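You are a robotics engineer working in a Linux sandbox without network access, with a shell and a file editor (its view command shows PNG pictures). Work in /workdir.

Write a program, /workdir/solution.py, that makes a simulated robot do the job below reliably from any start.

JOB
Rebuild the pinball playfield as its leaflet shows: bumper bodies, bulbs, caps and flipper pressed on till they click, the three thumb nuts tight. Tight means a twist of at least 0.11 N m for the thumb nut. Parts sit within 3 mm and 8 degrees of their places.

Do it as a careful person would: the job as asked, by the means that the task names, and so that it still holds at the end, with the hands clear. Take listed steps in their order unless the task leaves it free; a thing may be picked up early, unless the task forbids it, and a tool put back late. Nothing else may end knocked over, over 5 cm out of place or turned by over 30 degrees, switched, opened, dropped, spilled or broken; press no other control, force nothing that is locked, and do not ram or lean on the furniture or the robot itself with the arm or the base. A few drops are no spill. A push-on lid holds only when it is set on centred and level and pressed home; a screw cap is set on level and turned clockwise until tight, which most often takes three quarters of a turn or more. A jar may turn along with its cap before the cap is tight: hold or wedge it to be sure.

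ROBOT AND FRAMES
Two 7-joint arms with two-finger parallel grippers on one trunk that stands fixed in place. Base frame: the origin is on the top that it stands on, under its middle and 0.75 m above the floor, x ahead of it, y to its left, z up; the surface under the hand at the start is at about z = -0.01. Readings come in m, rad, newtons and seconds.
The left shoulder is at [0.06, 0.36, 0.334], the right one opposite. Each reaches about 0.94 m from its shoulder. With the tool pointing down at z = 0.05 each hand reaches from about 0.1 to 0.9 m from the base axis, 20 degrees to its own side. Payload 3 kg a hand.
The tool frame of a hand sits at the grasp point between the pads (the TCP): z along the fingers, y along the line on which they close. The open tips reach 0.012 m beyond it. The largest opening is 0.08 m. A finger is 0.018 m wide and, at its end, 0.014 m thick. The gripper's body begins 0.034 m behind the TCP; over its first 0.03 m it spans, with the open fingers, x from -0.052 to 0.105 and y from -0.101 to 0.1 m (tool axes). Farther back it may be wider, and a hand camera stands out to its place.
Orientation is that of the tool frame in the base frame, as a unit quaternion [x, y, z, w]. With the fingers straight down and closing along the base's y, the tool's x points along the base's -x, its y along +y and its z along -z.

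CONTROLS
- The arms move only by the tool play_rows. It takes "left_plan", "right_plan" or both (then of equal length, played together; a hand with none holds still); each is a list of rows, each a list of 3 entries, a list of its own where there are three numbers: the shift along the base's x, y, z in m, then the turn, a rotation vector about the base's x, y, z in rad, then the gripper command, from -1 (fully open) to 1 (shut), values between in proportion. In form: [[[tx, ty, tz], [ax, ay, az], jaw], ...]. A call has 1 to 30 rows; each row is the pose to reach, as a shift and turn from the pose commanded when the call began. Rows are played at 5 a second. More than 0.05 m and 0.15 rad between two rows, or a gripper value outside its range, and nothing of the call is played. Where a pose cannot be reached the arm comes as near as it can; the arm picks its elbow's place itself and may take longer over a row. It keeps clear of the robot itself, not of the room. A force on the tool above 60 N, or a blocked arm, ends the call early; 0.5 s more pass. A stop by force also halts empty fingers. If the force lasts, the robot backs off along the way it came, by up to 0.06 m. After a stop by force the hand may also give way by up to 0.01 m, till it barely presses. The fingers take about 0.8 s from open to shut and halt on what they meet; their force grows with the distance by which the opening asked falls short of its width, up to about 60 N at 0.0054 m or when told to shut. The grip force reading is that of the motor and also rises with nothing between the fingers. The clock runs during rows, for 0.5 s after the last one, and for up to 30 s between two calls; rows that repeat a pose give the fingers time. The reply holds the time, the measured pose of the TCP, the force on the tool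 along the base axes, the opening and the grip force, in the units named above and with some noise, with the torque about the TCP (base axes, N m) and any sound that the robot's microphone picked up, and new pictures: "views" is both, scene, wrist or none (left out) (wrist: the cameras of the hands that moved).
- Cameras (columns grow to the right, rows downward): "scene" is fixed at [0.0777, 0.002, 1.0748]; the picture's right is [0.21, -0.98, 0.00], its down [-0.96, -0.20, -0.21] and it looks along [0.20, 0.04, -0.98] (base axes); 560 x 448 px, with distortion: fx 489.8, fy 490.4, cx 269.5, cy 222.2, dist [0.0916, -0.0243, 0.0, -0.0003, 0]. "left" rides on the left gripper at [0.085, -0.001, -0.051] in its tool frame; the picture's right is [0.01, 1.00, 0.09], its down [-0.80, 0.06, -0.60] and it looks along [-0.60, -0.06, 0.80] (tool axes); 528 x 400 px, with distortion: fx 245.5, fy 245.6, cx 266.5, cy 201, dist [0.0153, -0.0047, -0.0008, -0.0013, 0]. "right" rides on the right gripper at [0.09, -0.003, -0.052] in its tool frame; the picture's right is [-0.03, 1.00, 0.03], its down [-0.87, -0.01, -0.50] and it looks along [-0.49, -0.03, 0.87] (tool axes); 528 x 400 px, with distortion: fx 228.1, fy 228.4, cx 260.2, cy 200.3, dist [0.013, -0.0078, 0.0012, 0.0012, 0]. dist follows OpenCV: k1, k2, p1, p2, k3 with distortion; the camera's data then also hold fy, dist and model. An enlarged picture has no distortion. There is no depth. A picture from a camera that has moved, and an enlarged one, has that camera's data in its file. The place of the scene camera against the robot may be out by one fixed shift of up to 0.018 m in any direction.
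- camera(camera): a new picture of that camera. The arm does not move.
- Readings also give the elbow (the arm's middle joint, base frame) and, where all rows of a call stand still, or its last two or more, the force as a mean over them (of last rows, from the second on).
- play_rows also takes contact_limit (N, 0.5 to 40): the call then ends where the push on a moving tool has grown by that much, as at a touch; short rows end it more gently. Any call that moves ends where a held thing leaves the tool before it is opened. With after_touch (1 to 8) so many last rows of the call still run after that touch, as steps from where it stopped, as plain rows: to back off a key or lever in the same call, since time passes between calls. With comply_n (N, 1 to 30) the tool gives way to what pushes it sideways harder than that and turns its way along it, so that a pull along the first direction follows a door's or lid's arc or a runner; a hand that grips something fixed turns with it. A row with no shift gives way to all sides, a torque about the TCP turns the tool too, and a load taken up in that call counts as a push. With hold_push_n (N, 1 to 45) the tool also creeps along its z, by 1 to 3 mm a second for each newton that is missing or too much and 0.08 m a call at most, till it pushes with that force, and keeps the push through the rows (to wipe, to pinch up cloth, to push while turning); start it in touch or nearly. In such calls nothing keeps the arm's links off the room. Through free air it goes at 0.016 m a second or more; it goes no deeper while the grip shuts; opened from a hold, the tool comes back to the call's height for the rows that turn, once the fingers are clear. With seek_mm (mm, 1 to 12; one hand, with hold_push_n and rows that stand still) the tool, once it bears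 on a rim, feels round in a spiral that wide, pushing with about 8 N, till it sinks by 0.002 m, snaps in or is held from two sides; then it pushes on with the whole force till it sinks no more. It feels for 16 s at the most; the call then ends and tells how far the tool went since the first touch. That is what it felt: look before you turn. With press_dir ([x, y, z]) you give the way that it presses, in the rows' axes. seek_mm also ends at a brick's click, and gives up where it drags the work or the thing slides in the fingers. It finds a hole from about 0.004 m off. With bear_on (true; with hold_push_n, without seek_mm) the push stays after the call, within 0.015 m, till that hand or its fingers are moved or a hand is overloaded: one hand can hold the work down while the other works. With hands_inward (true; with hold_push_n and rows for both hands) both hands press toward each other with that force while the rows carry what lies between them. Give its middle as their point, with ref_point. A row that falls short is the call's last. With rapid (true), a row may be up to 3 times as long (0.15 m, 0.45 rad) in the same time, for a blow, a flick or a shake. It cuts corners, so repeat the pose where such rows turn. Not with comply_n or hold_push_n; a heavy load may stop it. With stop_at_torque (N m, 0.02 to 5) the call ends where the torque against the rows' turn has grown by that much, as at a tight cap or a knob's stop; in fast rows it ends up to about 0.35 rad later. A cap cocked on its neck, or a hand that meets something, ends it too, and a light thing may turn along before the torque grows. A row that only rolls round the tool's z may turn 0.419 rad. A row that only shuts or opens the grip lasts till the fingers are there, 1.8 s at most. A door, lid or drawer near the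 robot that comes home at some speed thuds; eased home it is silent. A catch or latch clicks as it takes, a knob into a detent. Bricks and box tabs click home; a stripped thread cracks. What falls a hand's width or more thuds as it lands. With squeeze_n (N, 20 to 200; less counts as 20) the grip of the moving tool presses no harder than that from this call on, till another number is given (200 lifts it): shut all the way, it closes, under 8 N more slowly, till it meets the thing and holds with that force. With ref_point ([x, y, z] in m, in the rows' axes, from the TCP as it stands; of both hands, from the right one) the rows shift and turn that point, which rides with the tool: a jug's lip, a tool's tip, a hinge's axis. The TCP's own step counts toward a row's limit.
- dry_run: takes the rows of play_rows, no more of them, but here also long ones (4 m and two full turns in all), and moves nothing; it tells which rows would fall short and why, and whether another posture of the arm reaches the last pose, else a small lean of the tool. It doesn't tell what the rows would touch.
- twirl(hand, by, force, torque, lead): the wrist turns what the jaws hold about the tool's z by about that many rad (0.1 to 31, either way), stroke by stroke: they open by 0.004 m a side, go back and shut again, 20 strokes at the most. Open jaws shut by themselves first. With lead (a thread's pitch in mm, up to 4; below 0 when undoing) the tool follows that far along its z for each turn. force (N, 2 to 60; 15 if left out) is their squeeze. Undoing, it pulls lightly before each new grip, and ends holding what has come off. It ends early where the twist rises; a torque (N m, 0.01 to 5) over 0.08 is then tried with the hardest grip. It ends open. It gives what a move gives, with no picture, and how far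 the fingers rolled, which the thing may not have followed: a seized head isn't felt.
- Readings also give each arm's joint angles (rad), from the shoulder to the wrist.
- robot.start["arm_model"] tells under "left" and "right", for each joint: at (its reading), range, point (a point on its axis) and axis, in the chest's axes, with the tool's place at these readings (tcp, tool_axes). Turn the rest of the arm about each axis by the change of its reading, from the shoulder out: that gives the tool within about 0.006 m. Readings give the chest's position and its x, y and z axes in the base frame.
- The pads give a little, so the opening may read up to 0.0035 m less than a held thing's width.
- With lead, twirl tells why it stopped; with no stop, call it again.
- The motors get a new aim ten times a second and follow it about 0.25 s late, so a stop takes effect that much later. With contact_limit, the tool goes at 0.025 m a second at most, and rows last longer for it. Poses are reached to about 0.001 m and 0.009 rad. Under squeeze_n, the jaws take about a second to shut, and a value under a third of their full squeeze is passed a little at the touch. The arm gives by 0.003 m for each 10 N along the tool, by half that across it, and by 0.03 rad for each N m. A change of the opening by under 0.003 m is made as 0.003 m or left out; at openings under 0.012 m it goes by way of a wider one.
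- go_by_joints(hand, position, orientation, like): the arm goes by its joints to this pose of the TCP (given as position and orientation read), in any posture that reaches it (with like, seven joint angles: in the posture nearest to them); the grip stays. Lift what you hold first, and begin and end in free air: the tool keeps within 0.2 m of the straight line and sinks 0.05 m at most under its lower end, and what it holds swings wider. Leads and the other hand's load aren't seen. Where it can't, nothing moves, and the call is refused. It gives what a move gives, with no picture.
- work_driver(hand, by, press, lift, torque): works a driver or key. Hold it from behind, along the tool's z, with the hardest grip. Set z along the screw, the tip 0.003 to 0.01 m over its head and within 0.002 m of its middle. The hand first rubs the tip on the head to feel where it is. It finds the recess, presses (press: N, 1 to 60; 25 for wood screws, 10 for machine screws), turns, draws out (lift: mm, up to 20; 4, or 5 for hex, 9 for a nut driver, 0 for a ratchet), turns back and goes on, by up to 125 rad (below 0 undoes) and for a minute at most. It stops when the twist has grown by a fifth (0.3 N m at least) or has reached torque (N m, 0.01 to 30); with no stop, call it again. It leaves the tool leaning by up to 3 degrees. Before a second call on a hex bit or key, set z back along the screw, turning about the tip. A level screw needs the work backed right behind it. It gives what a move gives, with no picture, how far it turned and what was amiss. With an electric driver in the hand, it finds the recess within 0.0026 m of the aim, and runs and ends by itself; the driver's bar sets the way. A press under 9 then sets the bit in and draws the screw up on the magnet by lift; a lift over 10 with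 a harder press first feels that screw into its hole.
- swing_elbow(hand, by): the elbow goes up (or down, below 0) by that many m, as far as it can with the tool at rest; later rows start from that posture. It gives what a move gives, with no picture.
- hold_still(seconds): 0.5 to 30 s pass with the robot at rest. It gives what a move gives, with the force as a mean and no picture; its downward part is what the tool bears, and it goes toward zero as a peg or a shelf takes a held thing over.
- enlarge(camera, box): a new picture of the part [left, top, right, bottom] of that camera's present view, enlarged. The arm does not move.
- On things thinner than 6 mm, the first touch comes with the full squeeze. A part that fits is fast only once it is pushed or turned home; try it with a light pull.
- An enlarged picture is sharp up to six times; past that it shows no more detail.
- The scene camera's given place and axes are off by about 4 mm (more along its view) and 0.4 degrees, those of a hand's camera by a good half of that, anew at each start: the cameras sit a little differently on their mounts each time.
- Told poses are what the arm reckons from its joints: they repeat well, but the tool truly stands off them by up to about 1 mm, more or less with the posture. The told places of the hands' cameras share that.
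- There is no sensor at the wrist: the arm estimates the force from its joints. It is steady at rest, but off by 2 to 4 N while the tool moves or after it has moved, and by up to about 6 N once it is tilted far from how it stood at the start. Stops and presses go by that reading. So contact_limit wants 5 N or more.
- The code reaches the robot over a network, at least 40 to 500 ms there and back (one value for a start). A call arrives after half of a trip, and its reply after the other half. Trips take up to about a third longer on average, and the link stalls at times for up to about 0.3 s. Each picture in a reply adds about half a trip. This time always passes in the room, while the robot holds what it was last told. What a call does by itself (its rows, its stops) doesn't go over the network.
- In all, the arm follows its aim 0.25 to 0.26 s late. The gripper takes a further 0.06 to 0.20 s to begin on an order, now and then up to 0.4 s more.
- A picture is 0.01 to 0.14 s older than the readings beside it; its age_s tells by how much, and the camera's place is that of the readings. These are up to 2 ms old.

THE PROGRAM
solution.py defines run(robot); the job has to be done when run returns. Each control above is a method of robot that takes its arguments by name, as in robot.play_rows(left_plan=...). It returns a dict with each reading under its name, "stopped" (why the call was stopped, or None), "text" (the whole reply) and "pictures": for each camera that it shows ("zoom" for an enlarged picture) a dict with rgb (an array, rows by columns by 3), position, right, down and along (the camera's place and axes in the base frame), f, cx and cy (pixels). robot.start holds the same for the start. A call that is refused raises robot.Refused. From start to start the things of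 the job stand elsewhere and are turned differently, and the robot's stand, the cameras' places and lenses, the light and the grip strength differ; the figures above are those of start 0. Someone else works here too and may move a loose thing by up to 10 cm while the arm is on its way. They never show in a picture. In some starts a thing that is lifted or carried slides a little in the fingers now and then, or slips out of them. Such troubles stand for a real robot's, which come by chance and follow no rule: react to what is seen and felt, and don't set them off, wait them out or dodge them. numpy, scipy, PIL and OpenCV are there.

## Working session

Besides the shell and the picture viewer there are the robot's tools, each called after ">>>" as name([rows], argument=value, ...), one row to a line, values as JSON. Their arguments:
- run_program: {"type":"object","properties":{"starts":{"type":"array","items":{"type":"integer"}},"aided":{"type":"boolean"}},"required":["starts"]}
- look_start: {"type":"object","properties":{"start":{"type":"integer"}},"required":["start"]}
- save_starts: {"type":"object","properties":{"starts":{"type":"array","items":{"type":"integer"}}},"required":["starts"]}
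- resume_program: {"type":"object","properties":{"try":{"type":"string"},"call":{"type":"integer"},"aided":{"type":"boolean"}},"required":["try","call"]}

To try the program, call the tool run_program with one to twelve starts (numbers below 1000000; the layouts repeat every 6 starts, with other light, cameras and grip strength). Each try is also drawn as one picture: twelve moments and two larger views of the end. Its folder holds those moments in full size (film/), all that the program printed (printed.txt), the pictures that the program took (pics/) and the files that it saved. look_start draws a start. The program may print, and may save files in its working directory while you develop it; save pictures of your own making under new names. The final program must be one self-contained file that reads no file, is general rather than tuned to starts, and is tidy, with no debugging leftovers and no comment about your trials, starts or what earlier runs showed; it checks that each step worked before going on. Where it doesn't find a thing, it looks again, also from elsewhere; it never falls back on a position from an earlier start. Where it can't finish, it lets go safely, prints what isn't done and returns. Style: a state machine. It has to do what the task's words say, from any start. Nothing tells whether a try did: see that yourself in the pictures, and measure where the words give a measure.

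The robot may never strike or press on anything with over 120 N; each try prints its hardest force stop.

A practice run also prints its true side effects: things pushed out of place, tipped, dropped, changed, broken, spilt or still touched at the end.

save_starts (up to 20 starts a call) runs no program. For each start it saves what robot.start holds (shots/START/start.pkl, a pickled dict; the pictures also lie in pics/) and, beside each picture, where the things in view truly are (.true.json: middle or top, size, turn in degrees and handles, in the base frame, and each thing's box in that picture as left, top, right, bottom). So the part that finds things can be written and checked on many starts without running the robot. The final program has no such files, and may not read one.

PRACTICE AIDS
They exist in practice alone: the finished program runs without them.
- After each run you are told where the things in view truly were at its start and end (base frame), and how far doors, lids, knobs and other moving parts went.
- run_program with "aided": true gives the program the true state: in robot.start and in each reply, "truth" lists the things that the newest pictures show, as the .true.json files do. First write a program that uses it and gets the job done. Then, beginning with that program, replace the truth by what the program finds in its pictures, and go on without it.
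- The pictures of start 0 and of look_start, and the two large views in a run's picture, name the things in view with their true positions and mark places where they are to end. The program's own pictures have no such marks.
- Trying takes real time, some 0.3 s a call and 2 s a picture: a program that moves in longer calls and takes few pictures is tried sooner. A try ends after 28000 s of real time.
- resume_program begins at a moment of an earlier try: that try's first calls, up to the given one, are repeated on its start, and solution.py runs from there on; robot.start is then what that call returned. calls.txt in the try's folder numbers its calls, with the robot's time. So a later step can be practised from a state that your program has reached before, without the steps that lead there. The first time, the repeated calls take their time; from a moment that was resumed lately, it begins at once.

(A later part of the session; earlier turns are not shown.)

```bash
cd /workdir && sed -n 400,745p src/g_job.py
```

```text
    def choose(self):
        self.plan = None
        if not self.steps or self.tries >= TRIES:
            return self.finish
        if self.lost:
            return self.find_lost_part
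        if not self.scene.spares(self.step):
            return self.find_part
        planner = self.planner()
        for plan in planner.plans():
            self.use(plan.arm)
            if planner.in_reach(plan):
                self.plan = plan
                return self.approach
        self.park()
        for part in self.scene.spares(self.step):       # to be measured anew
            self.lose(part)
        self.tries += 3
        raise Trouble(f"no hand can take the {self.step.name}")

    def approach(self):
        """Come down over the part, looking at it twice on the way: it may have been moved."""
        arm, plan, part = self.arm, self.plan, self.plan.part
        expected = part.pose
        arm.set_opening(plan.opening)
        self.travel(self.scene.above(plan.pick))
        for clearance in (10, 3):
            if not self.see_again(part, expected) or norm(part.pose[:3, 3] - expected[:3, 3]) > 4:
                raise Trouble(f"the {part.name} is not where it was")
            tool = part.pose @ inv(expected) @ plan.pick
            over = apply(part.pose, part.shape.corners)[:, 2].max() - (tool[2, 3] - TIP) + clearance
            if not arm.move(pose(z=over) @ tool, 12.0):
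                raise Trouble(f"the hand was stopped over the {part.name} ({arm.stopped})")
        plan.pick = tool
        if part.name != "nut" and plan.action == MOUNT and self.planner().is_seated(part, 2.5):
            self.goal = plan.goal
            return self.press if self.kind.clicks else self.verify
        return self.drag if plan.action == DRAG else self.grip

    def drag(self):
        arm, plan = self.arm, self.plan
        arm.move(pose(z=-4) @ plan.pick, 3.0, contact_limit=6)
        arm.push(10)
        arm.move(pose(*(plan.goal - plan.part.pose)[:2, 3]) @ arm.tool, 3.0, hold_push_n=10)
        arm.ease_off()
        arm.rise(30, 10.0)
        plan.part.pose = plan.goal
        self.lose(plan.part)
        self.tries += 1
        return self.look_again

    def grip(self):
        arm, plan, part = self.arm, self.plan, self.plan.part
        if not arm.move(plan.pick, 5.0, contact_limit=9) and arm.tool[2, 3] > plan.pick[2, 3] + 2:
            raise Trouble(f"the fingers were stopped beside the {part.name}")
        arm.ease_off()
        if any(plan.way_out):
            arm.move(part.pose @ plan.hold, 2.0, contact_limit=7)
        arm.set_opening(0)
        arm.stay(2, squeeze_n=200)
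        self.in_hand = inv(arm.tool) @ part.pose
        self.in_hand[1, 3] = inv(plan.hold)[1, 3]
        plan.hold = inv(self.in_hand)
        if part.name == "nut" and plan.action == MOUNT and self.planner().is_seated(part, self.kind.entry + 1):
            self.goal = plan.goal
            return self.start_thread
        if any(plan.way_out):
            arm.move(pose(*plan.way_out[:2], 1.5) @ arm.tool, 2.0, contact_limit=15)
        if not (-7 < arm.width - plan.width < 2 and arm.rise(18, 5.0, contact_limit=40)):
            self.let_go()
            self.lose(part)
            raise Trouble(f"the fingers did not get the {part.name} free")
        arm.rise(max(0.0, -part.shape.corners[:, 2].min() - 10), 10.0)
        return self.carry

    def check_grip(self):
        if self.in_hand is not None and self.arm.width < min(self.plan.width - 7, 0.6 * self.plan.width):
            self.plan.part.pose = self.arm.tool @ self.in_hand
            self.in_hand = None
            self.lose(self.plan.part)
            raise Trouble(f"the {self.step.name} has slipped out of the fingers")

    def carry(self):
        plan = self.plan
        self.check_grip()
        self.travel(self.scene.above(plan.goal @ plan.hold, plan.load))
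        if not self.see_held_part():
            return self.set_down if plan.action == SET_DOWN else self.change_grip
        slide = self.in_hand @ plan.hold
        if norm(slide[:3, 3]) > 2 or norm(turn_between(pose(), slide)) > 0.07:
            plan.hold, plan.pick = inv(self.in_hand), self.arm.tool
            if plan.action == MOUNT:
                better = self.planner().best_goal(plan, self.planner().seats, MOUNT)
                if better.cost == np.inf or (plan.part.name == "nut" and norm(plan.hold[:2, 2]) > 0.07):
                    return self.change_grip
                self.plan = better
                return self.carry
        return self.align if plan.action == MOUNT else self.set_down

    def see_held_part(self):
        """Measure how the part sits between the fingers; tells whether that worked."""
        arm, shape = self.arm, self.plan.part.shape
        to_hand, prior = inv(arm.tool @ DOWN), DOWN @ inv(self.plan.hold)
        view = arm.look(apply(arm.tool @ self.in_hand, shape.centre), 1.15 * shape.radius + 8)
        view = View(view.picture, to_hand @ view.camera)
        blockers = [(other, to_hand @ frame) for other, frame in arm.fingers() + self.scene.blockers(self.plan.part)]
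        yaw = 0.01 if self.kind.period == ROUND else 3
        fits = [fit_shape(shape, [view], prior, (self.plan.width / 30, 0.5, 0.5, 1, 2, yaw), 1.5, blockers)]
        slid = [twist((0, 0, -drop, 0, pitch, 0)) @ prior
                for drop in (0, 3, 6, 10) for pitch in np.arange(-1, 1.1, 0.1)]
        fits += [fit_shape(shape, [view], start, (2, 1, 3, 2, 5, yaw), 1.5, blockers, least=0.4)
                 for start in search_shape(shape, view, slid, 5, blockers)]
        fit = max(fits, key=lambda fit: fit.support + 0.12 * (fit is fits[0]) - norm((fit.pose - prior)[:3, 3]) / 50)
        if fit.support > 0.45:
            self.in_hand = DOWN @ fit.pose
        return fit.support > 0.45

    def change_grip(self):
        plan = self.planner().put_aside(self.plan)
        if plan.cost == np.inf:
            raise Trouble(f"there is no room to set the {self.step.name} down")
        self.plan = plan
        return self.carry

    def set_down(self):
        self.goal = self.plan.goal
        self.lower_to(12 - (0 if fallen(self.goal) else self.plan.part.shape.corners[:, 2].min()), 12.0)
        self.sink_in()
        self.let_go()
        if self.goal[2, 2] < 0.999:     # it may rock or roll
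            self.lose(self.plan.part)
        self.tries += 1
        return self.choose

    def let_go(self):
        """Open wide where there is room, and rise. A part that is wedged in a pad's groove is wiped off downward."""
        arm, plan = self.arm, self.plan
        arm.ease_off()
        low, plan.part.pose, self.in_hand = arm.tool, arm.tool @ self.in_hand, None
        narrow = max(plan.width + 5, arm.width + 6, 14)
        has_room = self.scene.terrain(plan.part).hand_depth(arm, low, narrow + 10, 3) <= 0
        arm.set_opening(narrow + 10 * has_room)
        if not arm.stay(2):         # a stop halts the fingers, too
            arm.stay(2)
        arm.rise(25, 12.0)
        for dip in (7, 8, 9, 10):
            if not self.came_along(plan.part, arm.tool @ inv(low) @ plan.part.pose):
                return
            arm.move(low, 5.0)
            arm.rise(-dip, 1.0)
            arm.move(pose(z=25) @ low, 12.0)

    def came_along(self, part, raised):
        """Whether the part hangs at the raised pose; if it doesn't, note where it stands."""
        view = self.arm.look(part.centre + (0, 0, 12), 1.2 * part.shape.radius + 18)
        spread = (3, 3, 0.5, 1, 1, self.yaw_spread(part, 5))
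        left, hanging = (self.best_fit(part.shape, view, [frame], 9, spread, part, least=0.4)
                         for frame in (part.pose, raised))
        if left.support > max(SURE, hanging.support):
            part.pose = left.pose
        return hanging.support > max(0.5, left.support)

    # Mounting it

    def offset(self):
        """Where the held part is from its seat."""
        return (self.arm.tool @ self.in_hand - self.goal)[:3, 3]

    def see_seat(self):
        """Measure where the seat is from here: this cancels the errors of the arm and the camera."""
        scene, arm = self.scene, self.arm
        view = arm.look(scene.on_board((*self.step.seat[:2], 0))[:3, 3], 95)
        blockers = arm.fingers() + scene.blockers(scene.board)
        fit = fit_shape(scene.board.shape, [view], scene.board.pose, (1, 1, 1, 0.15, 0.15, 0.3), 2, blockers)
        if fit.support < 0.45:
            raise Trouble("the playfield is not where it was")
        self.goal = fit.pose @ inv(scene.board.pose) @ self.plan.goal

    def lower_to(self, height, stride, **options):
        done = self.arm.move(pose(z=height) @ self.goal @ inv(self.in_hand), stride, **options)
        self.check_grip()
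        return done

    def align(self):
        entry = self.kind.entry * self.scene.scale
        self.goal = self.plan.goal
        if not (self.lower_to(entry + 20, 12.0) and self.lower_to(entry + 8, 4.0, contact_limit=8)):
            raise Trouble("the hand was stopped over the seat")
        self.see_held_part()
        self.see_seat()
        for height in (4, 2):
            self.lower_to(entry + height, 2.0)
        return self.start_thread if self.step.name == "nut" else self.insert

    def feel_down(self):
        """Lower the part till it meets something; slowly where its seat is near."""
        for height, stride in ((5, 2.5), (-2, 1.0)):
            if not self.arm.rise(min(0.0, height - self.offset()[2]), stride, contact_limit=8):
                break
        self.arm.push(12)
        self.check_grip()

    def sink_in(self):
        """Lower the part along its guide; where it catches, feel round for the way in."""
        for _ in range(4):
            self.feel_down()
            height = self.offset()[2]
            if height < (3.5 if self.kind.clicks else 2):
                return
            self.arm.push(12, seek_mm=2.5)
            if norm(self.offset()[:2]) > 3 or self.offset()[2] > height - 1.5:
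                break
        raise Trouble(f"the {self.step.name} stopped {self.offset()[2]:.0f} mm above its place")

    def insert(self):
        self.sounds.clear()
        self.sink_in()
        self.let_go()
        return self.press if self.kind.clicks else self.verify

    def press(self):
        """Press the part home with the finger tips: in the grip it may slide before it clicks."""
        arm, opening = self.arm, self.kind.hollow * self.scene.scale
        self.plan.part.pose = self.goal
        tool = self.planner().pressing_pose(arm, self.plan.part, opening)
        self.travel(self.scene.above(tool))
        arm.set_opening(opening)
        arm.stay(1)
        arm.move(pose(z=8) @ tool, 10.0)
        heard = len(self.sounds)
        arm.move(pose(z=-3) @ tool, 1.5, contact_limit=6)
        arm.push(12)
        if arm.tool[2, 3] < tool[2, 3] + 5:
            for force in (28,) if self.sounds and "pop" not in self.sounds else (28, 45):
                if len(self.sounds) == heard:
                    arm.push(force, lean=0.22)
            if not self.clicked:
                arm.rise(-GIVE * 10, 0.7)
        arm.ease_off()
        arm.rise(20, 10.0)
        arm.set_opening(self.plan.width + 15)
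        arm.stay(1)
        if not self.clicked:
            raise Trouble(f"the {self.step.name} did not click")
        return self.verify

    def start_thread(self):
        self.arm.rise(-self.offset()[2], 1.5, contact_limit=6)
        self.arm.push(5)
        self.check_grip()
        if self.offset()[2] > self.kind.entry * self.scene.scale + 2:
            raise Trouble("the nut did not get down to its stud")
        self.plan.part.pose, self.in_hand = self.arm.tool @ self.in_hand, None
        return self.tighten

    def tighten(self):
        """Run the nut down. The hand wanders as it twirls, so it is set right again every two turns."""
        arm, plan = self.arm, self.plan
        wrist, (x, y, z) = arm.joints[6], arm.tool[:3, 3]
        lowest = (self.goal @ plan.hold)[2, 3]
        for _ in range(8):
            arm.call("twirl", hand=arm.name, by=4 * np.pi, force=20, torque=NUT_TORQUE, lead=NUT_LEAD)
            tight = "twist" in str(arm.stopped)
            z = max(lowest, z - NUT_LEAD * float(arm.reply.get("fingers rolled", 0)) / (2 * np.pi))
            arm.set_opening(plan.width + 9)
            if tight:
                break
            arm.move(pose(x, y, z, yaw_of(arm.tool @ DOWN)) @ DOWN, 1.0)
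        plan.part.pose = pose(z=z - lowest) @ self.goal
        arm.rise(25, 12.0)
        arm.turn_wrist(wrist)
        if not tight:
            raise Trouble("the nut did not come tight")
        return self.verify

    def verify(self):
        part = self.plan.part
        part.pose = self.goal
        view = self.close_look(part, 8)
        spread = (0.7, 0.7, 3, 2, 2, self.yaw_spread(part, 3))
        blockers = self.arm.fingers() + self.scene.blockers(part)
        rocks = part.name == "ring"         # on its two rods, till the body that follows it centres it
        leans = (0, -0.05, 0.05, -0.1, 0.1) if rocks else (0,)
        guesses = [self.goal @ twist((0, 0, 0, lean, 0, 0), (0, 0, -30)) for lean in leans]
        fits = [fit_shape(part.shape, [view], guess, spread, reach, blockers)
                for guess in guesses for reach in (1.5, 3)]
        fit = max(fits, key=lambda fit: fit.support)
        error = (fit.pose - self.goal)[:3, 3]
        if fit.support < 0.45 or norm(error[:2]) > (5 if rocks else 2.5) or abs(error[2]) > 2.5:
            self.lose(part)
            raise Trouble(f"the {part.name} is not in its seat")
        part.pose, part.loose = self.plan.goal, False
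        self.steps.pop(0)
        self.tries, self.failures = 0, []
        self.sounds.clear()
        return self.choose

    # Trouble and the end

    def recover(self):
        if self.scene is None or not self.scene.named("tray"):
            self.scene = None
            return self.find_playfield
        self.arm.ease_off()
        if self.plan:
            self.failures.append(self.plan)
        jammed = "out of reach" in str(self.arm.stopped)
        self.arm.move(self.scene.above(self.arm.tool, None if self.in_hand is None else self.plan.load), 8.0)
        if jammed:
            self.arm.unwind()
        if self.in_hand is None:
            return self.look_again if self.plan else self.choose
        return self.change_grip if sum(plan is self.plan for plan in self.failures) > 1 else self.carry

    def look_again(self):
        """See whether the part and those round it are still there."""
        scene, part = self.scene, self.plan.part
        spot = np.r_[part.centre[:2], scene.table]
        near = [thing for thing in scene.things if thing.loose and norm((thing.centre - spot)[:2]) < 120]
        if not self.view_from_above(spot, 330):
            self.lose(part)
            return self.choose
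        for thing in near:
            if not self.see_again(thing, thing.pose):
                self.lose(thing)
        return self.choose

    def finish(self):
        if self.in_hand is not None:
            self.arm.rise(self.scene.table - self.arm.tool[2, 3], 5.0, contact_limit=7)
            self.let_go()
        self.park()
        return self.report

    def report(self):
        for step in self.steps:
            print(f"not done: {step}")


def run(robot):
    Job(robot).run()
```

```bash
cd /workdir && cat tools/lg.sh; tools/lg.sh 032_62 120 175 170 | head -90; cat src/z_debug.py | head -120; cat tools/build.py
```

```text
#!/bin/bash
# lg.sh 011_0 from to
r=runs/${1/_/_start}/log.txt
awk -v a=$2 -v b=$3 '/^ [0-9]+ /{n=$1} n>=a && n<=b' $r | grep -v "enlarge$" | sed -E 's/\{"(left|right) joints allow[^]]*\]'"'"',? ?/{/; s/\{.head pan[^}]*\}//; s/\{\}//; s/ +/ /g; s/(\.[0-9])[0-9]{3,}/\1/g' | cut -c1-${4:-230}
 120 t201.6 play_ r (2, [0.0, 0.0, 0.0]) P [383.7, 150.0, 61.5] F [-0.5, -1.0, -3.9] w 46.6 
 121 t203.1 play_ r (3, [0.0, 0.0, 25.0]) P [383.6, 149.5, 82.5] F [2.2, -1.6, -4.3] w 46.6 
 fit#67 skirt 0.86 [383.78 149.78 40.06 -79.28 -0.18 0.06] d [ 0.14 -0.35 -0.08 -0.2 0.26 0.35]
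 CAME skirt False [0.86] 0.4
== verify yellow skirt at (-75, 42) (after call 122)
 fit#68 skirt 0.89 [383.57 149.86 40.27 -79.18 -0.09 -0.07] d [ 0.38 0.45 0.23 -0.08 0.08 0.1 ]
 seated [-0.36 0.45 0.23 0.1 -0.07 -0.1 ]
== choose yellow skirt at (17, 52) (after call 123)
 124 dry every row is in reach
 plan 14.6 right MOUNT [189.84 356.65 17.67 169.27 -33. 0. ] [410.31 54.82 59.52 55.67 -33. 0. ] cpu 3.1
== approach yellow skirt at (17, 52) (after call 124)
 125 t214.2 play_ r (26, [-193.8, 207.1, 61.6]) P [189.7, 355.8, 144.0] F [2.6, -2.2, -2.1] w 43.7 
 fit#69 skirt 0.92 [186.54 357.95 -2.14 34.25 0.07 0.01] d [ 1.45 2.57 -0.04 -0.03 0.07 -0.02]
 127 t217.8 play_ r (10, [-1.0, 1.8, -110.0]) P [188.8, 358.6, 33.7] F [0.3, -1.0, 0.5] w 43.7 
 fit#70 skirt 0.93 [187.24 357.21 -2.05 34.62 0.17 0.12] d [-0.44 0.16 0.05 -0. 0.21 0.34]
 129 t219.6 play_ r (1, [0.7, -1.8, -6.6]) P [189.2, 356.5, 28.1] F [2.2, -0.7, -1.0] w 43.7 
== grip yellow skirt at (17, 52) (after call 129)
 130 t221.1 play_ r (3, [0.3, 0.3, -10.4]) {'contact_limit': 9} P [190.2, 356.8, 17.3] F [2.1, -0.5, -1.4] w 43.7 
 131 t223.0 play_ r (2, [0.0, 0.0, 0.0]) {'squeeze_n': 200} P [190.0, 356.8, 17.5] F [2.1, -1.0, 0.4] w 30.2 
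 132 t224.8 play_ r (4, [0.0, 0.0, 18.0]) {'contact_limit': 40} P [189.9, 357.0, 35.1] F [-0.1, -0.9, -2.9] w 30.2 
 133 t226.0 play_ r (1, [0.0, 0.0, 0.0]) P [189.7, 357.0, 34.9] F [-0.1, -0.9, -3.0] w 30.2 
== carry yellow skirt at (17, 52) (after call 133)
 134 t231.3 play_ r (21, [220.2, -302.5, 118.7]) P [409.4, 54.5, 154.0] F [-0.7, 0.6, -0.5] w 30.0 
 fit#71 skirt 0.84 [ -12.19 0.96 -15.91 -126.81 -28.9 -32.82] d [-3.3 1.09 0.74 -0.58 3.94 0.1 ]
 held True [ 0.75 0.15 -0.09 0.2 8.59 0.06]
== change_grip yellow skirt at (17, 52) (after call 135)
== carry yellow skirt at (17, 52) (after call 135)
 136 t235.7 play_ r (7, [-140.3, 65.1, -0.5]) P [268.8, 119.4, 153.4] F [0.1, -1.9, 0.8] w 30.0 
 fit#72 skirt 0.77 [ -13.13 -0.65 -14.48 -126.71 -28.31 -32.34] d [-3.15 0.28 2.64 -0.15 0.4 0.48]
 held True [ 0.1 0.07 -0.67 0.05 -0.35 -0.32]
== set_down yellow skirt at (17, 52) (after call 137)
 138 t238.1 play_ r (7, [0.7, 0.6, -82.6]) P [270.0, 120.1, 121.5] F [-0.2, 1.1, -0.8] w 30.0 {'right hand out of reach, approached as far as the arm can': 'row 3 (row 3:
== sink_in yellow skirt at (17, 52) (after call 138)
 139 t239.8 play_ r (24, [0.0, 0.0, -57.7]) {'contact_limit': 8} P [269.7, 120.3, 117.3] F [-1.3, 0.6, -0.1] w 30.0 {'right hand out of reach, approached as far as the ar
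 140 t241.1 play_ r (8, [0.0, 0.0, 0.0]) {'hold_push_n': 12, 'press_dir': [-0.0, -0.0, -1.0]} P [269.3, 121.1, 113.9] F [-1.2, 0.2, 0.2] w 30.0 {'right hand out of reach,
 141 t254.0 play_ r (8, [0.0, 0.0, 0.0]) {'hold_push_n': 12, 'press_dir': [-0.0, -0.0, -1.0], 'seek_mm': 2.5} P [268.9, 122.1, 112.6] F [-0.5, 0.3, -0.5] w 30.0 {'right h
 off [-1.94 -0.23 53.78 -0.07 -0.75 -0.07]
!! set_down: the skirt stopped 54 mm above its place
== recover yellow skirt at (17, 52) (after call 141)
 142 t256.0 play_ r (6, [0.0, 0.0, 41.5]) P [269.2, 121.5, 153.8] F [0.7, 1.4, -2.5] w 30.0 
 143 t259.7 play_ r (5, [0.0, 0.0, 206.2]) P [269.3, 121.9, 359.8] F [-2.0, -1.0, -3.4] w 30.0 
 144 go_by_joints REFUSED it found no way there; nothing moved
!! recover: go_by_joints was refused: it found no way there; nothing moved
== recover yellow skirt at (17, 52) (after call 144)
 145 t261.2 play_ r (1, [0.0, 0.0, 0.0]) P [269.3, 121.2, 359.8] F [-2.0, -0.8, -4.1] w 30.0 
== change_grip yellow skirt at (17, 52) (after call 145)
== carry yellow skirt at (17, 52) (after call 145)
 146 t265.4 play_ r (8, [-0.2, -1.6, -206.3]) P [269.4, 119.2, 152.8] F [-1.5, -0.1, -2.2] w 30.0 
 fit#73 skirt 0.77 [ -10.64 0.26 -17.07 -125.99 -29.58 -34.17] d [-5.75 0.35 5.3 -0.2 -3.29 0.33]
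 held True [-0.46 0.11 0.06 0.05 -0.02 -0.2 ]
== set_down yellow skirt at (17, 52) (after call 147)
 148 t267.9 play_ r (7, [0.0, 0.4, -82.3]) P [269.2, 120.1, 125.1] F [-1.8, 0.0, -1.1] w 30.0 {'right hand out of reach, approached as far as the arm can': 'row 3 (row 3:
== sink_in yellow skirt at (17, 52) (after call 148)
 149 t269.4 play_ r (25, [0.0, 0.0, -61.6]) {'contact_limit': 8} P [269.7, 120.6, 120.3] F [-0.4, 0.7, -1.7] w 30.0 {'right hand out of reach, approached as far as the ar
 150 t270.5 play_ r (8, [0.0, 0.0, 0.0]) {'hold_push_n': 12, 'press_dir': [-0.0, -0.0, -1.0]} P [269.6, 121.0, 116.6] F [-2.5, 0.8, -1.2] w 30.0 {'right hand out of reach
 151 t283.4 play_ r (8, [0.0, 0.0, 0.0]) {'hold_push_n': 12, 'press_dir': [-0.0, -0.0, -1.0], 'seek_mm': 2.5} P [269.5, 121.1, 116.8] F [-2.5, 0.9, -1.2] w 30.0 {'right h
 off [-1.27 0.39 58.25 -0.14 -0.55 0.04]
!! set_down: the skirt stopped 58 mm above its place
== recover yellow skirt at (17, 52) (after call 151)
 152 t285.4 play_ r (5, [0.0, 0.0, 37.1]) P [269.9, 120.9, 152.7] F [-1.3, -1.8, -1.3] w 30.0 
 153 t288.8 play_ r (5, [0.0, 0.0, 207.3]) P [269.1, 121.4, 360.1] F [-2.2, 0.6, -2.5] w 29.8 
 154 go_by_joints REFUSED it found no way there; nothing moved
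!! recover: go_by_joints was refused: it found no way there; nothing moved
== recover yellow skirt at (17, 52) (after call 154)
 155 t290.2 play_ r (1, [0.0, 0.0, 0.0]) P [269.4, 121.4, 359.8] F [-2.2, 0.2, -2.2] w 29.8 
== change_grip yellow skirt at (17, 52) (after call 155)
== carry yellow skirt at (17, 52) (after call 155)
 156 t294.8 play_ r (8, [-0.3, -1.8, -206.3]) P [268.5, 118.9, 152.8] F [-1.5, -0.3, -0.3] w 29.8 
 fit#74 skirt 0.79 [ -11.19 -0.14 -16.98 -126.72 -28.64 -33.09] d [-1.13 -0.26 0.08 -0.02 1.12 0.12]
 held True [ 1.5 -0.44 0.52 -0.07 1.48 0.4 ]
== set_down yellow skirt at (17, 52) (after call 157)
 158 t297.4 play_ r (7, [0.7, 1.3, -81.0]) P [269.3, 121.1, 129.0] F [-1.2, 0.8, -0.3] w 29.8 {'right hand out of reach, approached as far as the arm can': 'row 3 (row 3:
== sink_in yellow skirt at (17, 52) (after call 158)
 159 t298.9 play_ r (26, [0.0, 0.0, -64.1]) {'contact_limit': 8} P [269.4, 121.1, 125.9] F [-1.2, 0.9, -0.9] w 29.8 {'right hand out of reach, approached as far as the ar
 160 t300.1 play_ r (8, [0.0, 0.0, 0.0]) {'hold_push_n': 12, 'press_dir': [-0.0, -0.0, -1.0]} P [269.4, 121.1, 122.4] F [-1.8, 0.9, -1.6] w 29.8 {'right hand out of reach
 161 t313.0 play_ r (8, [0.0, 0.0, 0.0]) {'hold_push_n': 12, 'press_dir': [-0.0, -0.0, -1.0], 'seek_mm': 2.5} P [269.0, 121.6, 121.6] F [-1.2, 1.1, -1.8] w 29.8 {'right h
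 off [-1.04 -0.22 61.72 0.09 -0.98 -0.63]
!! set_down: the skirt stopped 62 mm above its place
== recover yellow skirt at (17, 52) (after call 161)
 162 t314.8 play_ r (4, [0.0, 0.0, 32.0]) P [269.3, 121.1, 152.6] F [-0.5, 1.3, -3.8] w 29.8 
 163 t318.4 play_ r (5, [0.0, 0.0, 207.4]) P [269.4, 121.7, 360.4] F [-1.1, 1.5, -1.8] w 29.8 
 164 go_by_joints REFUSED it found no way there; nothing moved
!! recover: go_by_joints was refused: it found no way there; nothing moved
== recover yellow skirt at (17, 52) (after call 164)
 165 t319.9 play_ r (1, [0.0, 0.0, 0.0]) P [269.5, 121.6, 360.0] F [-1.1, 1.5, -1.8] w 29.8 
== change_grip yellow skirt at (17, 52) (after call 165)
== carry yellow skirt at (17, 52) (after call 165)
 166 t324.2 play_ r (8, [-0.4, -2.0, -206.5]) P [268.8, 119.6, 154.2] F [-0.4, -1.1, -0.6] w 29.8 
 fit#75 skirt 0.80 [ -13.96 0.84 -15.47 -126.12 -29.5 -33.81] d [-2.26 1.72 1.5 -0.34 2.14 0.36]
 held True [ 0.25 0.02 -0.03 -0.02 -0.03 0.08]


# ======================= development wrapper (not in the final file) =======================
import pickle, time, traceback, base64, zlib
np.set_printoptions(precision=2, suppress=True, linewidth=200)
_LOG, _FITS, _STATE = [], [], dict(n=0, t=0.0, state="", step="")
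_print = print; _PICS = {}; _EXTRA = {}
def _log(*a): _LOG.append(" ".join(str(x) for x in a))
def print(*a):
    if not (str(a[0]).startswith("not done") and _LOG[-1].startswith("!! not done")): _print(f"[{_STATE['n']}]", *[str(x)[:1500 if "Trace" in str(x) or "File" in str(x) else 130] for x in a])
    _log("!!", *a)
def _six(T): return np.r_[T[:3, 3], Rotation.from_matrix(T[:3, :3]).as_euler("ZYX", degrees=True)]
class _Robot:
    def __init__(s, r): s.r, s.start, s.Refused = r, r.start, r.Refused
    def __getattr__(s, name):
        def f(**k):
            _STATE["n"] += 1
            try: r = getattr(s.r, name)(**k)
            except s.Refused as e:
                _log(f" {_STATE['n']} {name} REFUSED {e}"); raise
            r.pop("truth", None)
            if name == "enlarge":
                r["pictures"]["zoom"]["n"] = _STATE["n"]; _PICS[_STATE["n"]] = {a: b for a, b in r["pictures"]["zoom"].items() if a != "rgb"} | dict(hand=k["camera"], tool=getattr(_STATE["job"], k["camera"]).tool, width=getattr(_STATE["job"], k["camera"]).width) if k["camera"] != "scene" else {a: b for a, b in r["pictures"]["zoom"].items() if a != "rgb"}; _log(f" {_STATE['n']} enlarge")
            elif name == "dry_run":
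                _log(f" {_STATE['n']} dry", r["text"][:200].replace("\n", " "))
            elif "left_position" in r:
                h = k.get("hand") or ("left" if "left_plan" in k else "right"); rows = k.get(h + "_plan")
                _STATE["t"] = r["t"]
                _log(f" {_STATE['n']} t{r['t']} {name[:5]} {h[0]}", (len(rows), (np.array(rows[-1][0]) * 1000).round(1).tolist()) if rows else "",
                     {a: b for a, b in k.items() if not a.endswith("_plan") and a not in ("hand", "position", "orientation", "like")} or "",
                     "P", (np.array(r[h + "_position"]) * 1000).round(1).tolist(), "F", r[h + "_force"], "w", round(r[h + "_grip_width"] * 1000, 1),
                     {a: str(b)[:230] for a, b in r.items() if b and not a.startswith(("left_", "right_", "chest", "stop", "left joints", "right joints")) and a not in ("text", "t", "pictures", "stopped")} or "",
                     ("STOP " + r["stopped"].replace("the force on the tool changed by as much as was asked; the commanded pose now lies on the row's line, as far along as the tool got", "contact")[:260]) if r["stopped"] else "")
            return r
        return f
_fit_shape = fit_shape
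_NAMES = {}
def fit_shape(shape, views, start, spread, reach=1.5, blockers=(), prior=None, least=0.0):
    f = _fit_shape(shape, views, start, spread, reach, blockers, prior, least)
    job = _STATE["job"]
    def nm(sh):
        if sh is FINGER: return "finger"
        for k, v in (job.scene.shapes.items() if job.scene else ()):
            if v is sh: return k
        return {1: "leaflet", 6: "tray"}.get(len(sh.solids), "playfield")
    rec = dict(name=nm(shape), state=_STATE["state"], step=_STATE["step"], views=[(v.picture["n"], v.camera) for v in views], start=start, prior=prior, pose=f.pose,
               support=f.support, spread=spread, reach=reach, blockers=[(nm(s), T) for s, T in blockers], radius=shape.radius, scale=job.scene.scale if job.scene else 1, tool=job.arm.tool)
    last = _FITS[-1] if _FITS else None
    if last and last["name"] == rec["name"] and [n for n, _ in last["views"]] == [n for n, _ in rec["views"]] and _LOG[-1].startswith("    fit"):
        if rec["support"] <= last["support"]: return f
        _FITS.pop(); _LOG.pop()
    _FITS.append(rec)
    ref = start if prior is None else prior
    _log(f"    fit#{len(_FITS) - 1} {rec['name']} {f.support:.2f}", _six(f.pose), "d", np.r_[apply(f.pose, shape.centre) - apply(ref, shape.centre), np.degrees(turn_between(ref, f.pose))])
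    return f
_SNAPS = {}
def _snap(job):
    sc = job.scene
    return dict(corr=[a.correction for a in job.arms], mount=[a.mount for a in job.arms], jaw=[a.jaw for a in job.arms], arm=job.arm.name, scale=sc.scale, board=sc.board.pose,
                leaflet=sc.named('leaflet')[0].shape.radius / 200, things=[(t.name, t.pose, t.colour, t.loose) for t in sc.things[1:]], left=len(job.steps), places=list(sc.pick_up_places), lost=[(t.name, t.pose, t.colour) for t in job.lost], start=_STATE["start"])
def _wrap_state(name):
    g = getattr(Job, name)
    def w(self):
        _STATE["state"] = name; _STATE["step"] = str(self.step) if self.steps else ""
        if name == "choose": _SNAPS[_STATE["n"]] = _snap(self)
        _log(f"== {name} {_STATE['step']} (after call {_STATE['n']})"); t = time.process_time()
        try: out = g(self)
        finally:
            if name in ("align", "sink_in", "start_thread") and self.in_hand is not None: _log("   off", _six(inv(self.goal) @ self.arm.tool @ self.in_hand))
            if name == "verify" and _FITS: _log("   seated", _six(inv(self.goal) @ _FITS[-1]["pose"]))
        if name == "calibrate": _log("   scale", self.scene.scale, _six(self.scene.board.pose), *[_six(a.correction) for a in self.arms])
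        if name == "survey": _log("   missing", self.scene.missing())
        if name == "choose" and self.plan: _log("   plan", round(self.plan.cost, 1), self.plan.arm.name, self.plan.action.upper(), _six(self.plan.part.pose @ self.plan.hold @ DOWN), _six(self.plan.goal @ self.plan.hold @ DOWN), "cpu %.1f" % (time.process_time() - t))
        return out
    w.__name__ = name
    setattr(Job, name, w)
_shp = Job.see_held_part
def _see_held(self):
    b = self.in_hand; ok = _shp(self); c = self.plan.part.shape.centre
    _log("   held", ok, np.r_[apply(self.in_hand, c) - apply(b, c), np.degrees(turn_between(b, self.in_hand))]); return ok
Job.see_held_part = _see_held
_ca = Job.came_along
def _came(self, part, raised):
    before = part.pose; n = len(_FITS); out = _ca(self, part, raised)
    _log("   CAME", part.name, out, np.round([f['support'] for f in _FITS[n:]], 2), round(norm((part.pose - before)[:3, 3]), 1)); return out
Job.came_along = _came
for _n in _STATES + ['sink_in']: _wrap_state(_n)
def run(robot):
    r = _Robot(robot)
    try:
        if _RESUME:
            s = pickle.loads(zlib.decompress(base64.b64decode(_RESUME)))
            st = dict(s["start"])
            st["pictures"] = {h: dict(p, rgb=np.zeros((400, 528, 3), np.uint8)) for h, p in s["start"]["pictures"].items()}
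            r.start = st
        _STATE["start"] = {k: v for k, v in r.start.items() if k not in ("pictures", "truth", "text")}
        _STATE["start"]["pictures"] = {h: {k: v for k, v in p.items() if k != "rgb"} for h, p in r.start["pictures"].items()}
        job = _STATE["job"] = Job(r)
        if _RESUME:
            now = r.hold_still(seconds=0.5)
            for a, c, m, j in zip(job.arms, s["corr"], s["mount"], s["jaw"]): a.correction, a.mount, a.jaw = c, m, j; a._read(now)
            job.arm = getattr(job, s["arm"]); sc = job.scene = Scene(s["board"], s["scale"], job.arms)
            sh = dict(sc.shapes, leaflet=Shape(LEAFLET, (), s['leaflet']), tray=Shape(TRAY, (), sc.scale))
            sc.things += [Thing(n, sh[n], T, c, l) for n, T, c, l in s["things"]]
            sc.pick_up_places = s.get("places", []); job.lost = [Thing(n, sh[n], T, c, True) for n, T, c in s.get("lost", [])]
            job.steps = job.steps[len(job.steps) - s["left"]:]
            job.find_playfield = lambda: job.choose
        _HOOK(job)
        job.run()
    except BaseException:
        print(traceback.format_exc()[-1500:])
    finally:
        open("log.txt", "w").write("\n".join(_LOG)); pickle.dump(dict(fits=_FITS, snaps=_SNAPS, pics=_PICS, extra=_EXTRA), open("dbg.pkl", "wb"))
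        _print("calls", _STATE["n"], "t", _STATE["t"], "cpu", round(time.process_time()))
#!/usr/bin/env python3
"""build.py [final] [hook=file] [resume=run:call]"""
import sys,glob,re,pickle,zlib,base64
a=dict(x.split('=') if '=' in x else (x,1) for x in sys.argv[1:])
src=''.join(open(f).read() for f in sorted(glob.glob('/workdir/src/[0a-y]_*.py')))
if 'final' not in a:
    job=src[src.index('class Job'):]
    defs=set(re.findall(r'    def (\w+)\(self\):',job))-set(re.findall(r'@property\n    def (\w+)',job))
    states=sorted(d for d in defs if re.search(r'self\.%s\b(?!\()'%d,job))
    res=''
    if 'resume' in a:
        run,n=a['resume'].split(':'); res=base64.b64encode(zlib.compress(pickle.dumps(pickle.load(open(glob.glob(f'/workdir/runs/{run}*/dbg.pkl')[0],'rb'))['snaps'][int(n)]))).decode()
    src+=f'\n_STATES={states}\n_RESUME="{res}"\n'+(open(a['hook']).read() if 'hook' in a else 'def _HOOK(job): pass\n')+open('/workdir/src/z_debug.py').read()
open('/workdir/solution.py','w').write(src); print(len(src.split('\n')),'lines')
```

```bash
cd /workdir && cat src/e_scene.py; sed -n 1,153p src/b_kit.py | grep -n -i -E "skirt|SPARE|EDGE_ROOM|TRAY_SLOTS" 
```

```text
# ---------------------------------------------------------------------------
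# What is known of the table
# ---------------------------------------------------------------------------

@dataclass(eq=False)
class Thing:
    name: str
    shape: Shape
    pose: np.ndarray
    colour: str = ""
    loose: bool = False

    @property
    def centre(self):
        return apply(self.pose, self.shape.centre)


class Terrain:
    """Height maps of the things, each grown sideways by a margin: the hand has to stay above them."""

    MARGINS = {1: 8.0, 3: 3.0, 6: 1.0, 12: 0.0}     # margin: what it costs to have no more than that
    CORNER, CELLS = np.array([-100, -750]), (1500, 1100)

    def __init__(self, scene, things):
        self.scene = scene
        heights = np.full(self.CELLS, scene.table, np.float32)
        faces = np.vstack([apply(thing.pose, thing.shape.triangles) for thing in things])
        faces = faces[np.cross(faces[:, 1] - faces[:, 0], faces[:, 2] - faces[:, 0])[:, 2] > 0.01]
        tops, corners = faces[..., 2].max(1), np.round(faces[..., :2] - self.CORNER).astype(np.int32)
        for i in np.argsort(tops):
            cv2.fillConvexPoly(heights, corners[i], float(tops[i]))
        for centre, radius in [((0, 0), 55)] + [(arm.shoulder[:2], 75) for arm in scene.arms]:
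            cv2.circle(heights, tuple(int(c) for c in centre - self.CORNER), radius, 400.0, -1)
        self.maps, last = {}, 0
        for margin in self.MARGINS:
            disc = cv2.getStructuringElement(cv2.MORPH_ELLIPSE, (2 * (margin - last) + 1,) * 2)
            heights = self.maps[margin] = cv2.dilate(heights, disc)
            last = margin

    def ground(self, points, margin):
        cols, rows = np.round(points[:, :2] - self.CORNER).astype(int).T
        return self.maps[margin][rows.clip(0, self.CELLS[0] - 1), cols.clip(0, self.CELLS[1] - 1)]

    def depth(self, points, margin, hollow=False):
        """How far the deepest of the points lies under the terrain; with hollow, they may be under the playfield."""
        ground = self.ground(points, margin)
        if hollow:
            ground[self.scene.in_hollow(points, margin)] = self.scene.table
        return (ground - points[:, 2]).max()

    def hand_depth(self, arm, tool, opening, margin, hollow=False):
        finger = arm.finger_points + (0, opening / 2, 0)
        return max(self.depth(apply(tool, np.r_[finger, finger * (1, -1, 1)]), margin, hollow),
                   self.depth(apply(tool, arm.body_points), margin) + 1 + margin / 2)

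    def tightness(self, arm, tool, opening, hollow=False):
        """A cost that grows as the hand has less room and is infinite where it has none."""
        for margin in sorted(self.MARGINS, reverse=True):
            if self.hand_depth(arm, tool, opening, margin, hollow) <= 0:
                return self.MARGINS[margin]
        return np.inf


class Scene:
    def __init__(self, board, scale, arms):
        self.scale, self.arms = scale, arms
        self.board = Thing("playfield", Shape(*playfield(), scale), board)
        self.table = board[2, 3] - BOARD_HEIGHT * scale
        self.cruise = board[2, 3] + 71 * scale + 20         # over the finished bumpers
        self.shapes = {name: Shape(kind.solids, kind.marks, scale) for name, kind in KINDS.items()}
        self.things = [self.board]
        self.pick_up_places = []                            # on the table; free once their parts are taken
        self._terrains = {}

    def on_board(self, at, board=None):
        """The pose of a nominal place in the playfield's frame."""
        return (self.board.pose if board is None else board) @ pose(*(self.scale * np.array(at, float)))

    def slots(self, name):
        """The poses in which the tray holds this sort of part."""
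        return [self.on_board(slot, self.named("tray")[0].pose) for slot in TRAY_SLOTS.get(name, ())]

    def named(self, name):
        return [thing for thing in self.things if thing.name == name]

    def spares(self, step):
        """The loose parts that will do for a step; one that is on its seat already rules out the others."""
        parts = [thing for thing in self.named(step.name) if thing.loose and thing.colour == step.colour]
        return [part for part in parts if norm((part.pose - self.on_board(step.seat))[:2, 3]) < 15] or parts

    def missing(self):
        """The (name, colour) of each sort of part of which too few are known."""
        wanted = [(step.name, step.colour) for step in LEAFLET_STEPS]
        known = [(thing.name, thing.colour) for thing in self.things]
        return [sort for sort in dict.fromkeys(wanted) if known.count(sort) < wanted.count(sort)]

    def blockers(self, but=None):
        return [(thing.shape, thing.pose) for thing in self.things if thing is not but]

    def terrain(self, *without):
        things = [thing for thing in self.things if thing not in without]
        key = b"".join(thing.pose.tobytes() for thing in things)
        if key not in self._terrains:
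            self._terrains = dict(list(self._terrains.items())[-3:])
            self._terrains[key] = Terrain(self, things)
        return self._terrains[key]

    def in_hollow(self, points, margin):
        """Which of the points lie in the room under the playfield or at its mouth, with a margin to spare."""
        (x, y, z), (width, depth, top) = apply(inv(self.board.pose), points).T, self.scale * np.array(HOLLOW)
        return (abs(x) < width - margin) & (abs(y) < depth + margin + 2) & (z < top - margin)

    def way_out(self, shape, frame):
        """The shift that takes a part well clear of the playfield's edge, if it lies at or under that."""
        corners = apply(frame, shape.corners)
        if not self.in_hollow(corners, 1).any():
            return np.zeros(3)
        y = apply(inv(self.board.pose), corners)[:, 1]
        return self.board.pose[:3, 1] * np.sign(y.mean()) * (self.scale * HOLLOW[1] + 12 - abs(y).min())

    def supports(self, spot):
        """Points on the one or two main levels round a spot."""
        around = np.vstack([circle(r, 0, *spot[:2], sides=12) for r in (6, 16)])
        levels, counts = np.unique(self.terrain().ground(around, 1).round(1), return_counts=True)
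        return [np.r_[spot[:2], z] for z in levels[np.argsort(-counts)][:2]]

    def lying_poses(self, name, points, lie=ON_FOOT, lean=0):
        """The poses of a part that lies on one of the points, level or leaning to any side."""
        spins = KINDS[name].period == ROUND
        level_on_end = lie in (ON_FOOT, ON_HEAD) and not lean
        leans = ((lean, 0), (-lean, 0), (0, lean), (0, -lean))[:1 if not lean else 2 if spins else 4]
        turns = [self.shapes[name].resting((0, 0, 0), pose(pitch=pitch, roll=roll), lie) for pitch, roll in leans]
        period = 360 if not level_on_end else 1 if spins else KINDS[name].period
        yaws = yaw_of(self.board.pose) + np.arange(0, period, 6)
        return [pose(*point, yaw) @ turn for point in points for turn in turns for yaw in yaws]

    def guided_poses(self, name, spot):
        """The poses near a spot in which a slot of the tray or a seat holds this sort of part."""
        seats = [self.on_board(step.seat) @ pose(z=share * KINDS[name].entry)
                 for step in LEAFLET_STEPS if step.name == name for share in (0, 0.5)]
        return [frame for frame in self.slots(name) + seats
                if norm((apply(frame, self.shapes[name].centre) - spot)[:2]) < 30]

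    def settled(self, part, eye):
        """A part's measured pose; if it lies about flat on something, slid along the line of sight onto that."""
        level = twist(np.r_[0, 0, 0, np.cross(part.pose[:3, 2], (0, 0, 1))], part.centre) @ part.pose
        depth = self.terrain(part).depth(apply(level, part.shape.points * (0.85, 0.85, 0)), 1)
        sight = eye - part.centre
        return pose(*(depth * sight / sight[2])) @ level if part.pose[2, 2] > 0.9986 and abs(depth) < 3 else part.pose

    def above(self, tool, load=None):
        """The tool pose raised till the hand and its load (points in its frame) can travel."""
        lowest = apply(tool, [(0, 0, TIP)] if load is None else np.r_[load, [(0, 0, TIP)]])[:, 2].min()
        return pose(z=max(0.0, self.cruise - lowest)) @ tool

    def route(self, arm, goal, part=None, load=None):
        """Straight up, then round the shoulder and over whatever is tall, to a goal in free air."""
        start, terrain = self.above(arm.tool, load), self.terrain(part)
        change = abs(arm.to_polar(goal) - arm.to_polar(start))
        knots = [start] + arm.arc(start, goal, int(max(len(line(start, goal)), change[3] / 7, change[1] / 4.5)) + 1)
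        lifts = np.array([max(0.0, terrain.hand_depth(arm, knot, 80, 12) + 5) for knot in knots])
        apart = abs(np.subtract.outer(np.arange(len(knots)), np.arange(len(knots))))
        lifts = (lifts.clip(0, 200) - 25 * (apart - 1).clip(0)).max(1)
        knots = [arm.tool] + [pose(z=lift) @ knot for lift, knot in zip(lifts, knots)] + [goal]
        return [frame for a, b in zip(knots, knots[1:]) for frame in line(a, b, 48.0)]


10:SPARE_ROOM = ((-65, -50), (-100, -50), (-70, -68))     # where a part can be set down for a new grip
11:EDGE_ROOM = ((-120, -60), (-90, -85), (-55, -85))       # and where a leaning hand can hang over the edge
49:TRAY_SLOTS = {"ring": ((-45, 75, 56), (45, 75, 56)), "bulb": ((-70, 0, 18), (-25, 0, 18)), "target": ((45, 0, 18),)}
82:    "skirt": Kind(
143:    [Step("skirt", "yellow", (*at, 0)) for at in BUMPERS.values()]
```

```bash
cd /workdir && cat tools/ed.py; cat tools/offline.py | head -120; sed -n 78,100p src/b_kit.py
```

```text
class F:
    def __init__(s,p): s.p='/workdir/src/'+p; s.s=open(s.p).read()
    def rep(s,a,b,n=1):
        assert s.s.count(a)==n,(a,s.s.count(a)); s.s=s.s.replace(a,b); s.w(); return s
    def between(s,a,b,new):
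        i=s.s.index(a); j=s.s.index(b,i); s.s=s.s[:i]+new+s.s[j:]; s.w(); return s
    def w(s): open(s.p,'w').write(s.s)
import warnings; warnings.simplefilter('ignore')
from maps import *
class FakeRobot:
    Refused=RuntimeError
    def __init__(s,st): s.start=dict(st); s.start['pictures']={h:dict(p,rgb=np.zeros((400,528,3),np.uint8)) for h,p in st['pictures'].items()}
def load(run,n=None):
    R=Run(run.replace('_','_start')); s=R.snaps[min(R.snaps) if n is None else n]; r=FakeRobot(s['start']); arms=[Arm(r,'left',[]),Arm(r,'right',[])]
    for a in arms: a.tool=a.from_polar((420,25*a.side,360,20*a.side,0,0,0))
    return scene_of(s,arms),s
def pitch_of(p): return '%.0f>%.0f'%tuple(np.degrees(np.arcsin([p.pick[2,0],(p.goal@p.hold)[2,0]])))
def simulate(sc,steps,verbose=True):
    out=[];act=sc.arms[0]
    for st in steps:
        for k in range(5):
            if not sc.spares(st): break
            t=time.time(); p=next(Planner(sc,st,act,[]).plans(),None)
            if p is None: part=sc.spares(st)[0]; out.append(f'{st.name}:NONE'+str(sorted({round(np.degrees(np.arcsin(q.pick[2,0]))) for q in Planner(sc,st,act,[]).picks(part,part.pose,LEANING)}))); part=sc.spares(st)[0]; part.pose=sc.on_board(st.seat); part.loose=False; break
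            if p.cost>4 or p.action!=MOUNT: out.append(f'{st.name}:{p.arm.name[0]}{p.cost:.0f}/p{pitch_of(p)}'+('' if p.action==MOUNT else '/'+p.action.upper())+f'/{time.time()-t:.0f}s')
            act=p.arm; p.part.pose=p.goal
            if p.action==DRAG: p.part.pose=pose(*p.goal[:2,3],sc.table,yaw_of(p.goal)); out[-1]+=str(six(inv(sc.board.pose)@p.goal)[:2].round())
            if p.action==MOUNT: p.part.loose=False; break
    return out
if __name__=='__main__':
    for k in range(6):
        sc,s=load(f'011_{k}')
        if k==3: sc.things.append(Thing('nut',sc.shapes['nut'],pose(275,-61,sc.table),'brass',True))
        print(k,*simulate(sc,LEAFLET_STEPS))
SHIELD_AT = (88, -30)
BOLT = ((15.9, 33.1), (-7.5, -6.3), (0.8, -4), (-2.4, -31), (12.3, 4.5), (4.1, 2.2))

KINDS = {
    "skirt": Kind(
        [lathe((28.9, 0), (28.9, 3.4)), lathe((14.83, 3.4), (14.83, 13.5))],
        [Grip((0, 0, 6.5), 30, ANY_WAY), Grip((0, 0, 8.5), 30, ANY_WAY)], 180, 48,
        marks=[mark(rect(17.8, 13.2, 13.5)), mark(rect(17.8, 13.2, 0), UNDER)]
        + [mark(circle(3.25, z, x), (0, 0, up)) for x in (-21.5, 21.5) for z, up in ((3.4, 1), (0, -1))]),
    "ring": Kind(
        [lathe((16.45, 0), (26.5, 0), (28, 1.5), (28, 7.8), (26.5, 8.7), (16.45, 4), (16.45, 0.1))]
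        + [lathe((1, -51.6), (2.3, -49.3), (2.3, 0), at=(x, 0)) for x in (-21.5, 21.5)],
        [Grip((0, 0, 2), 56, ANY_WAY)], 180, 31, waist=(1.5, 7.8), lies=((63, 90), ON_HEAD)),
    "body": Kind(
        [lathe((14.9, 0), (14.9, 22.5)),
         lathe((14.9, 22.5), (24, 29), (24, 37.8), (23, 38.85), (21.45, 38.85), (21.45, 31), (6.43, 29))],
        [Grip((0, 0, 28), 48, ANY_WAY)], ROUND, 34, clicks=True, hollow=32,
        waist=(29, 37.8), lies=((72.6, 0), ON_HEAD),
        marks=[mark(circle(6.43, 29)), mark(circle(6.43, 0), UNDER)]),
    "bulb": Kind(
        [lathe((1.7, -8.7), (2.94, -7.5), (2.94, 0)),
         lathe((5.9, 0), (5.9, 11.4), (5.4, 13.5), (4.4, 15.2), (2.4, 16.9), (0.1, 17.7))],
        [Grip((0, 0, 7), 12, ANY_WAY)], ROUND, 9, clicks=True, waist=(0, 12), lies=(ON_SIDE,)),
```

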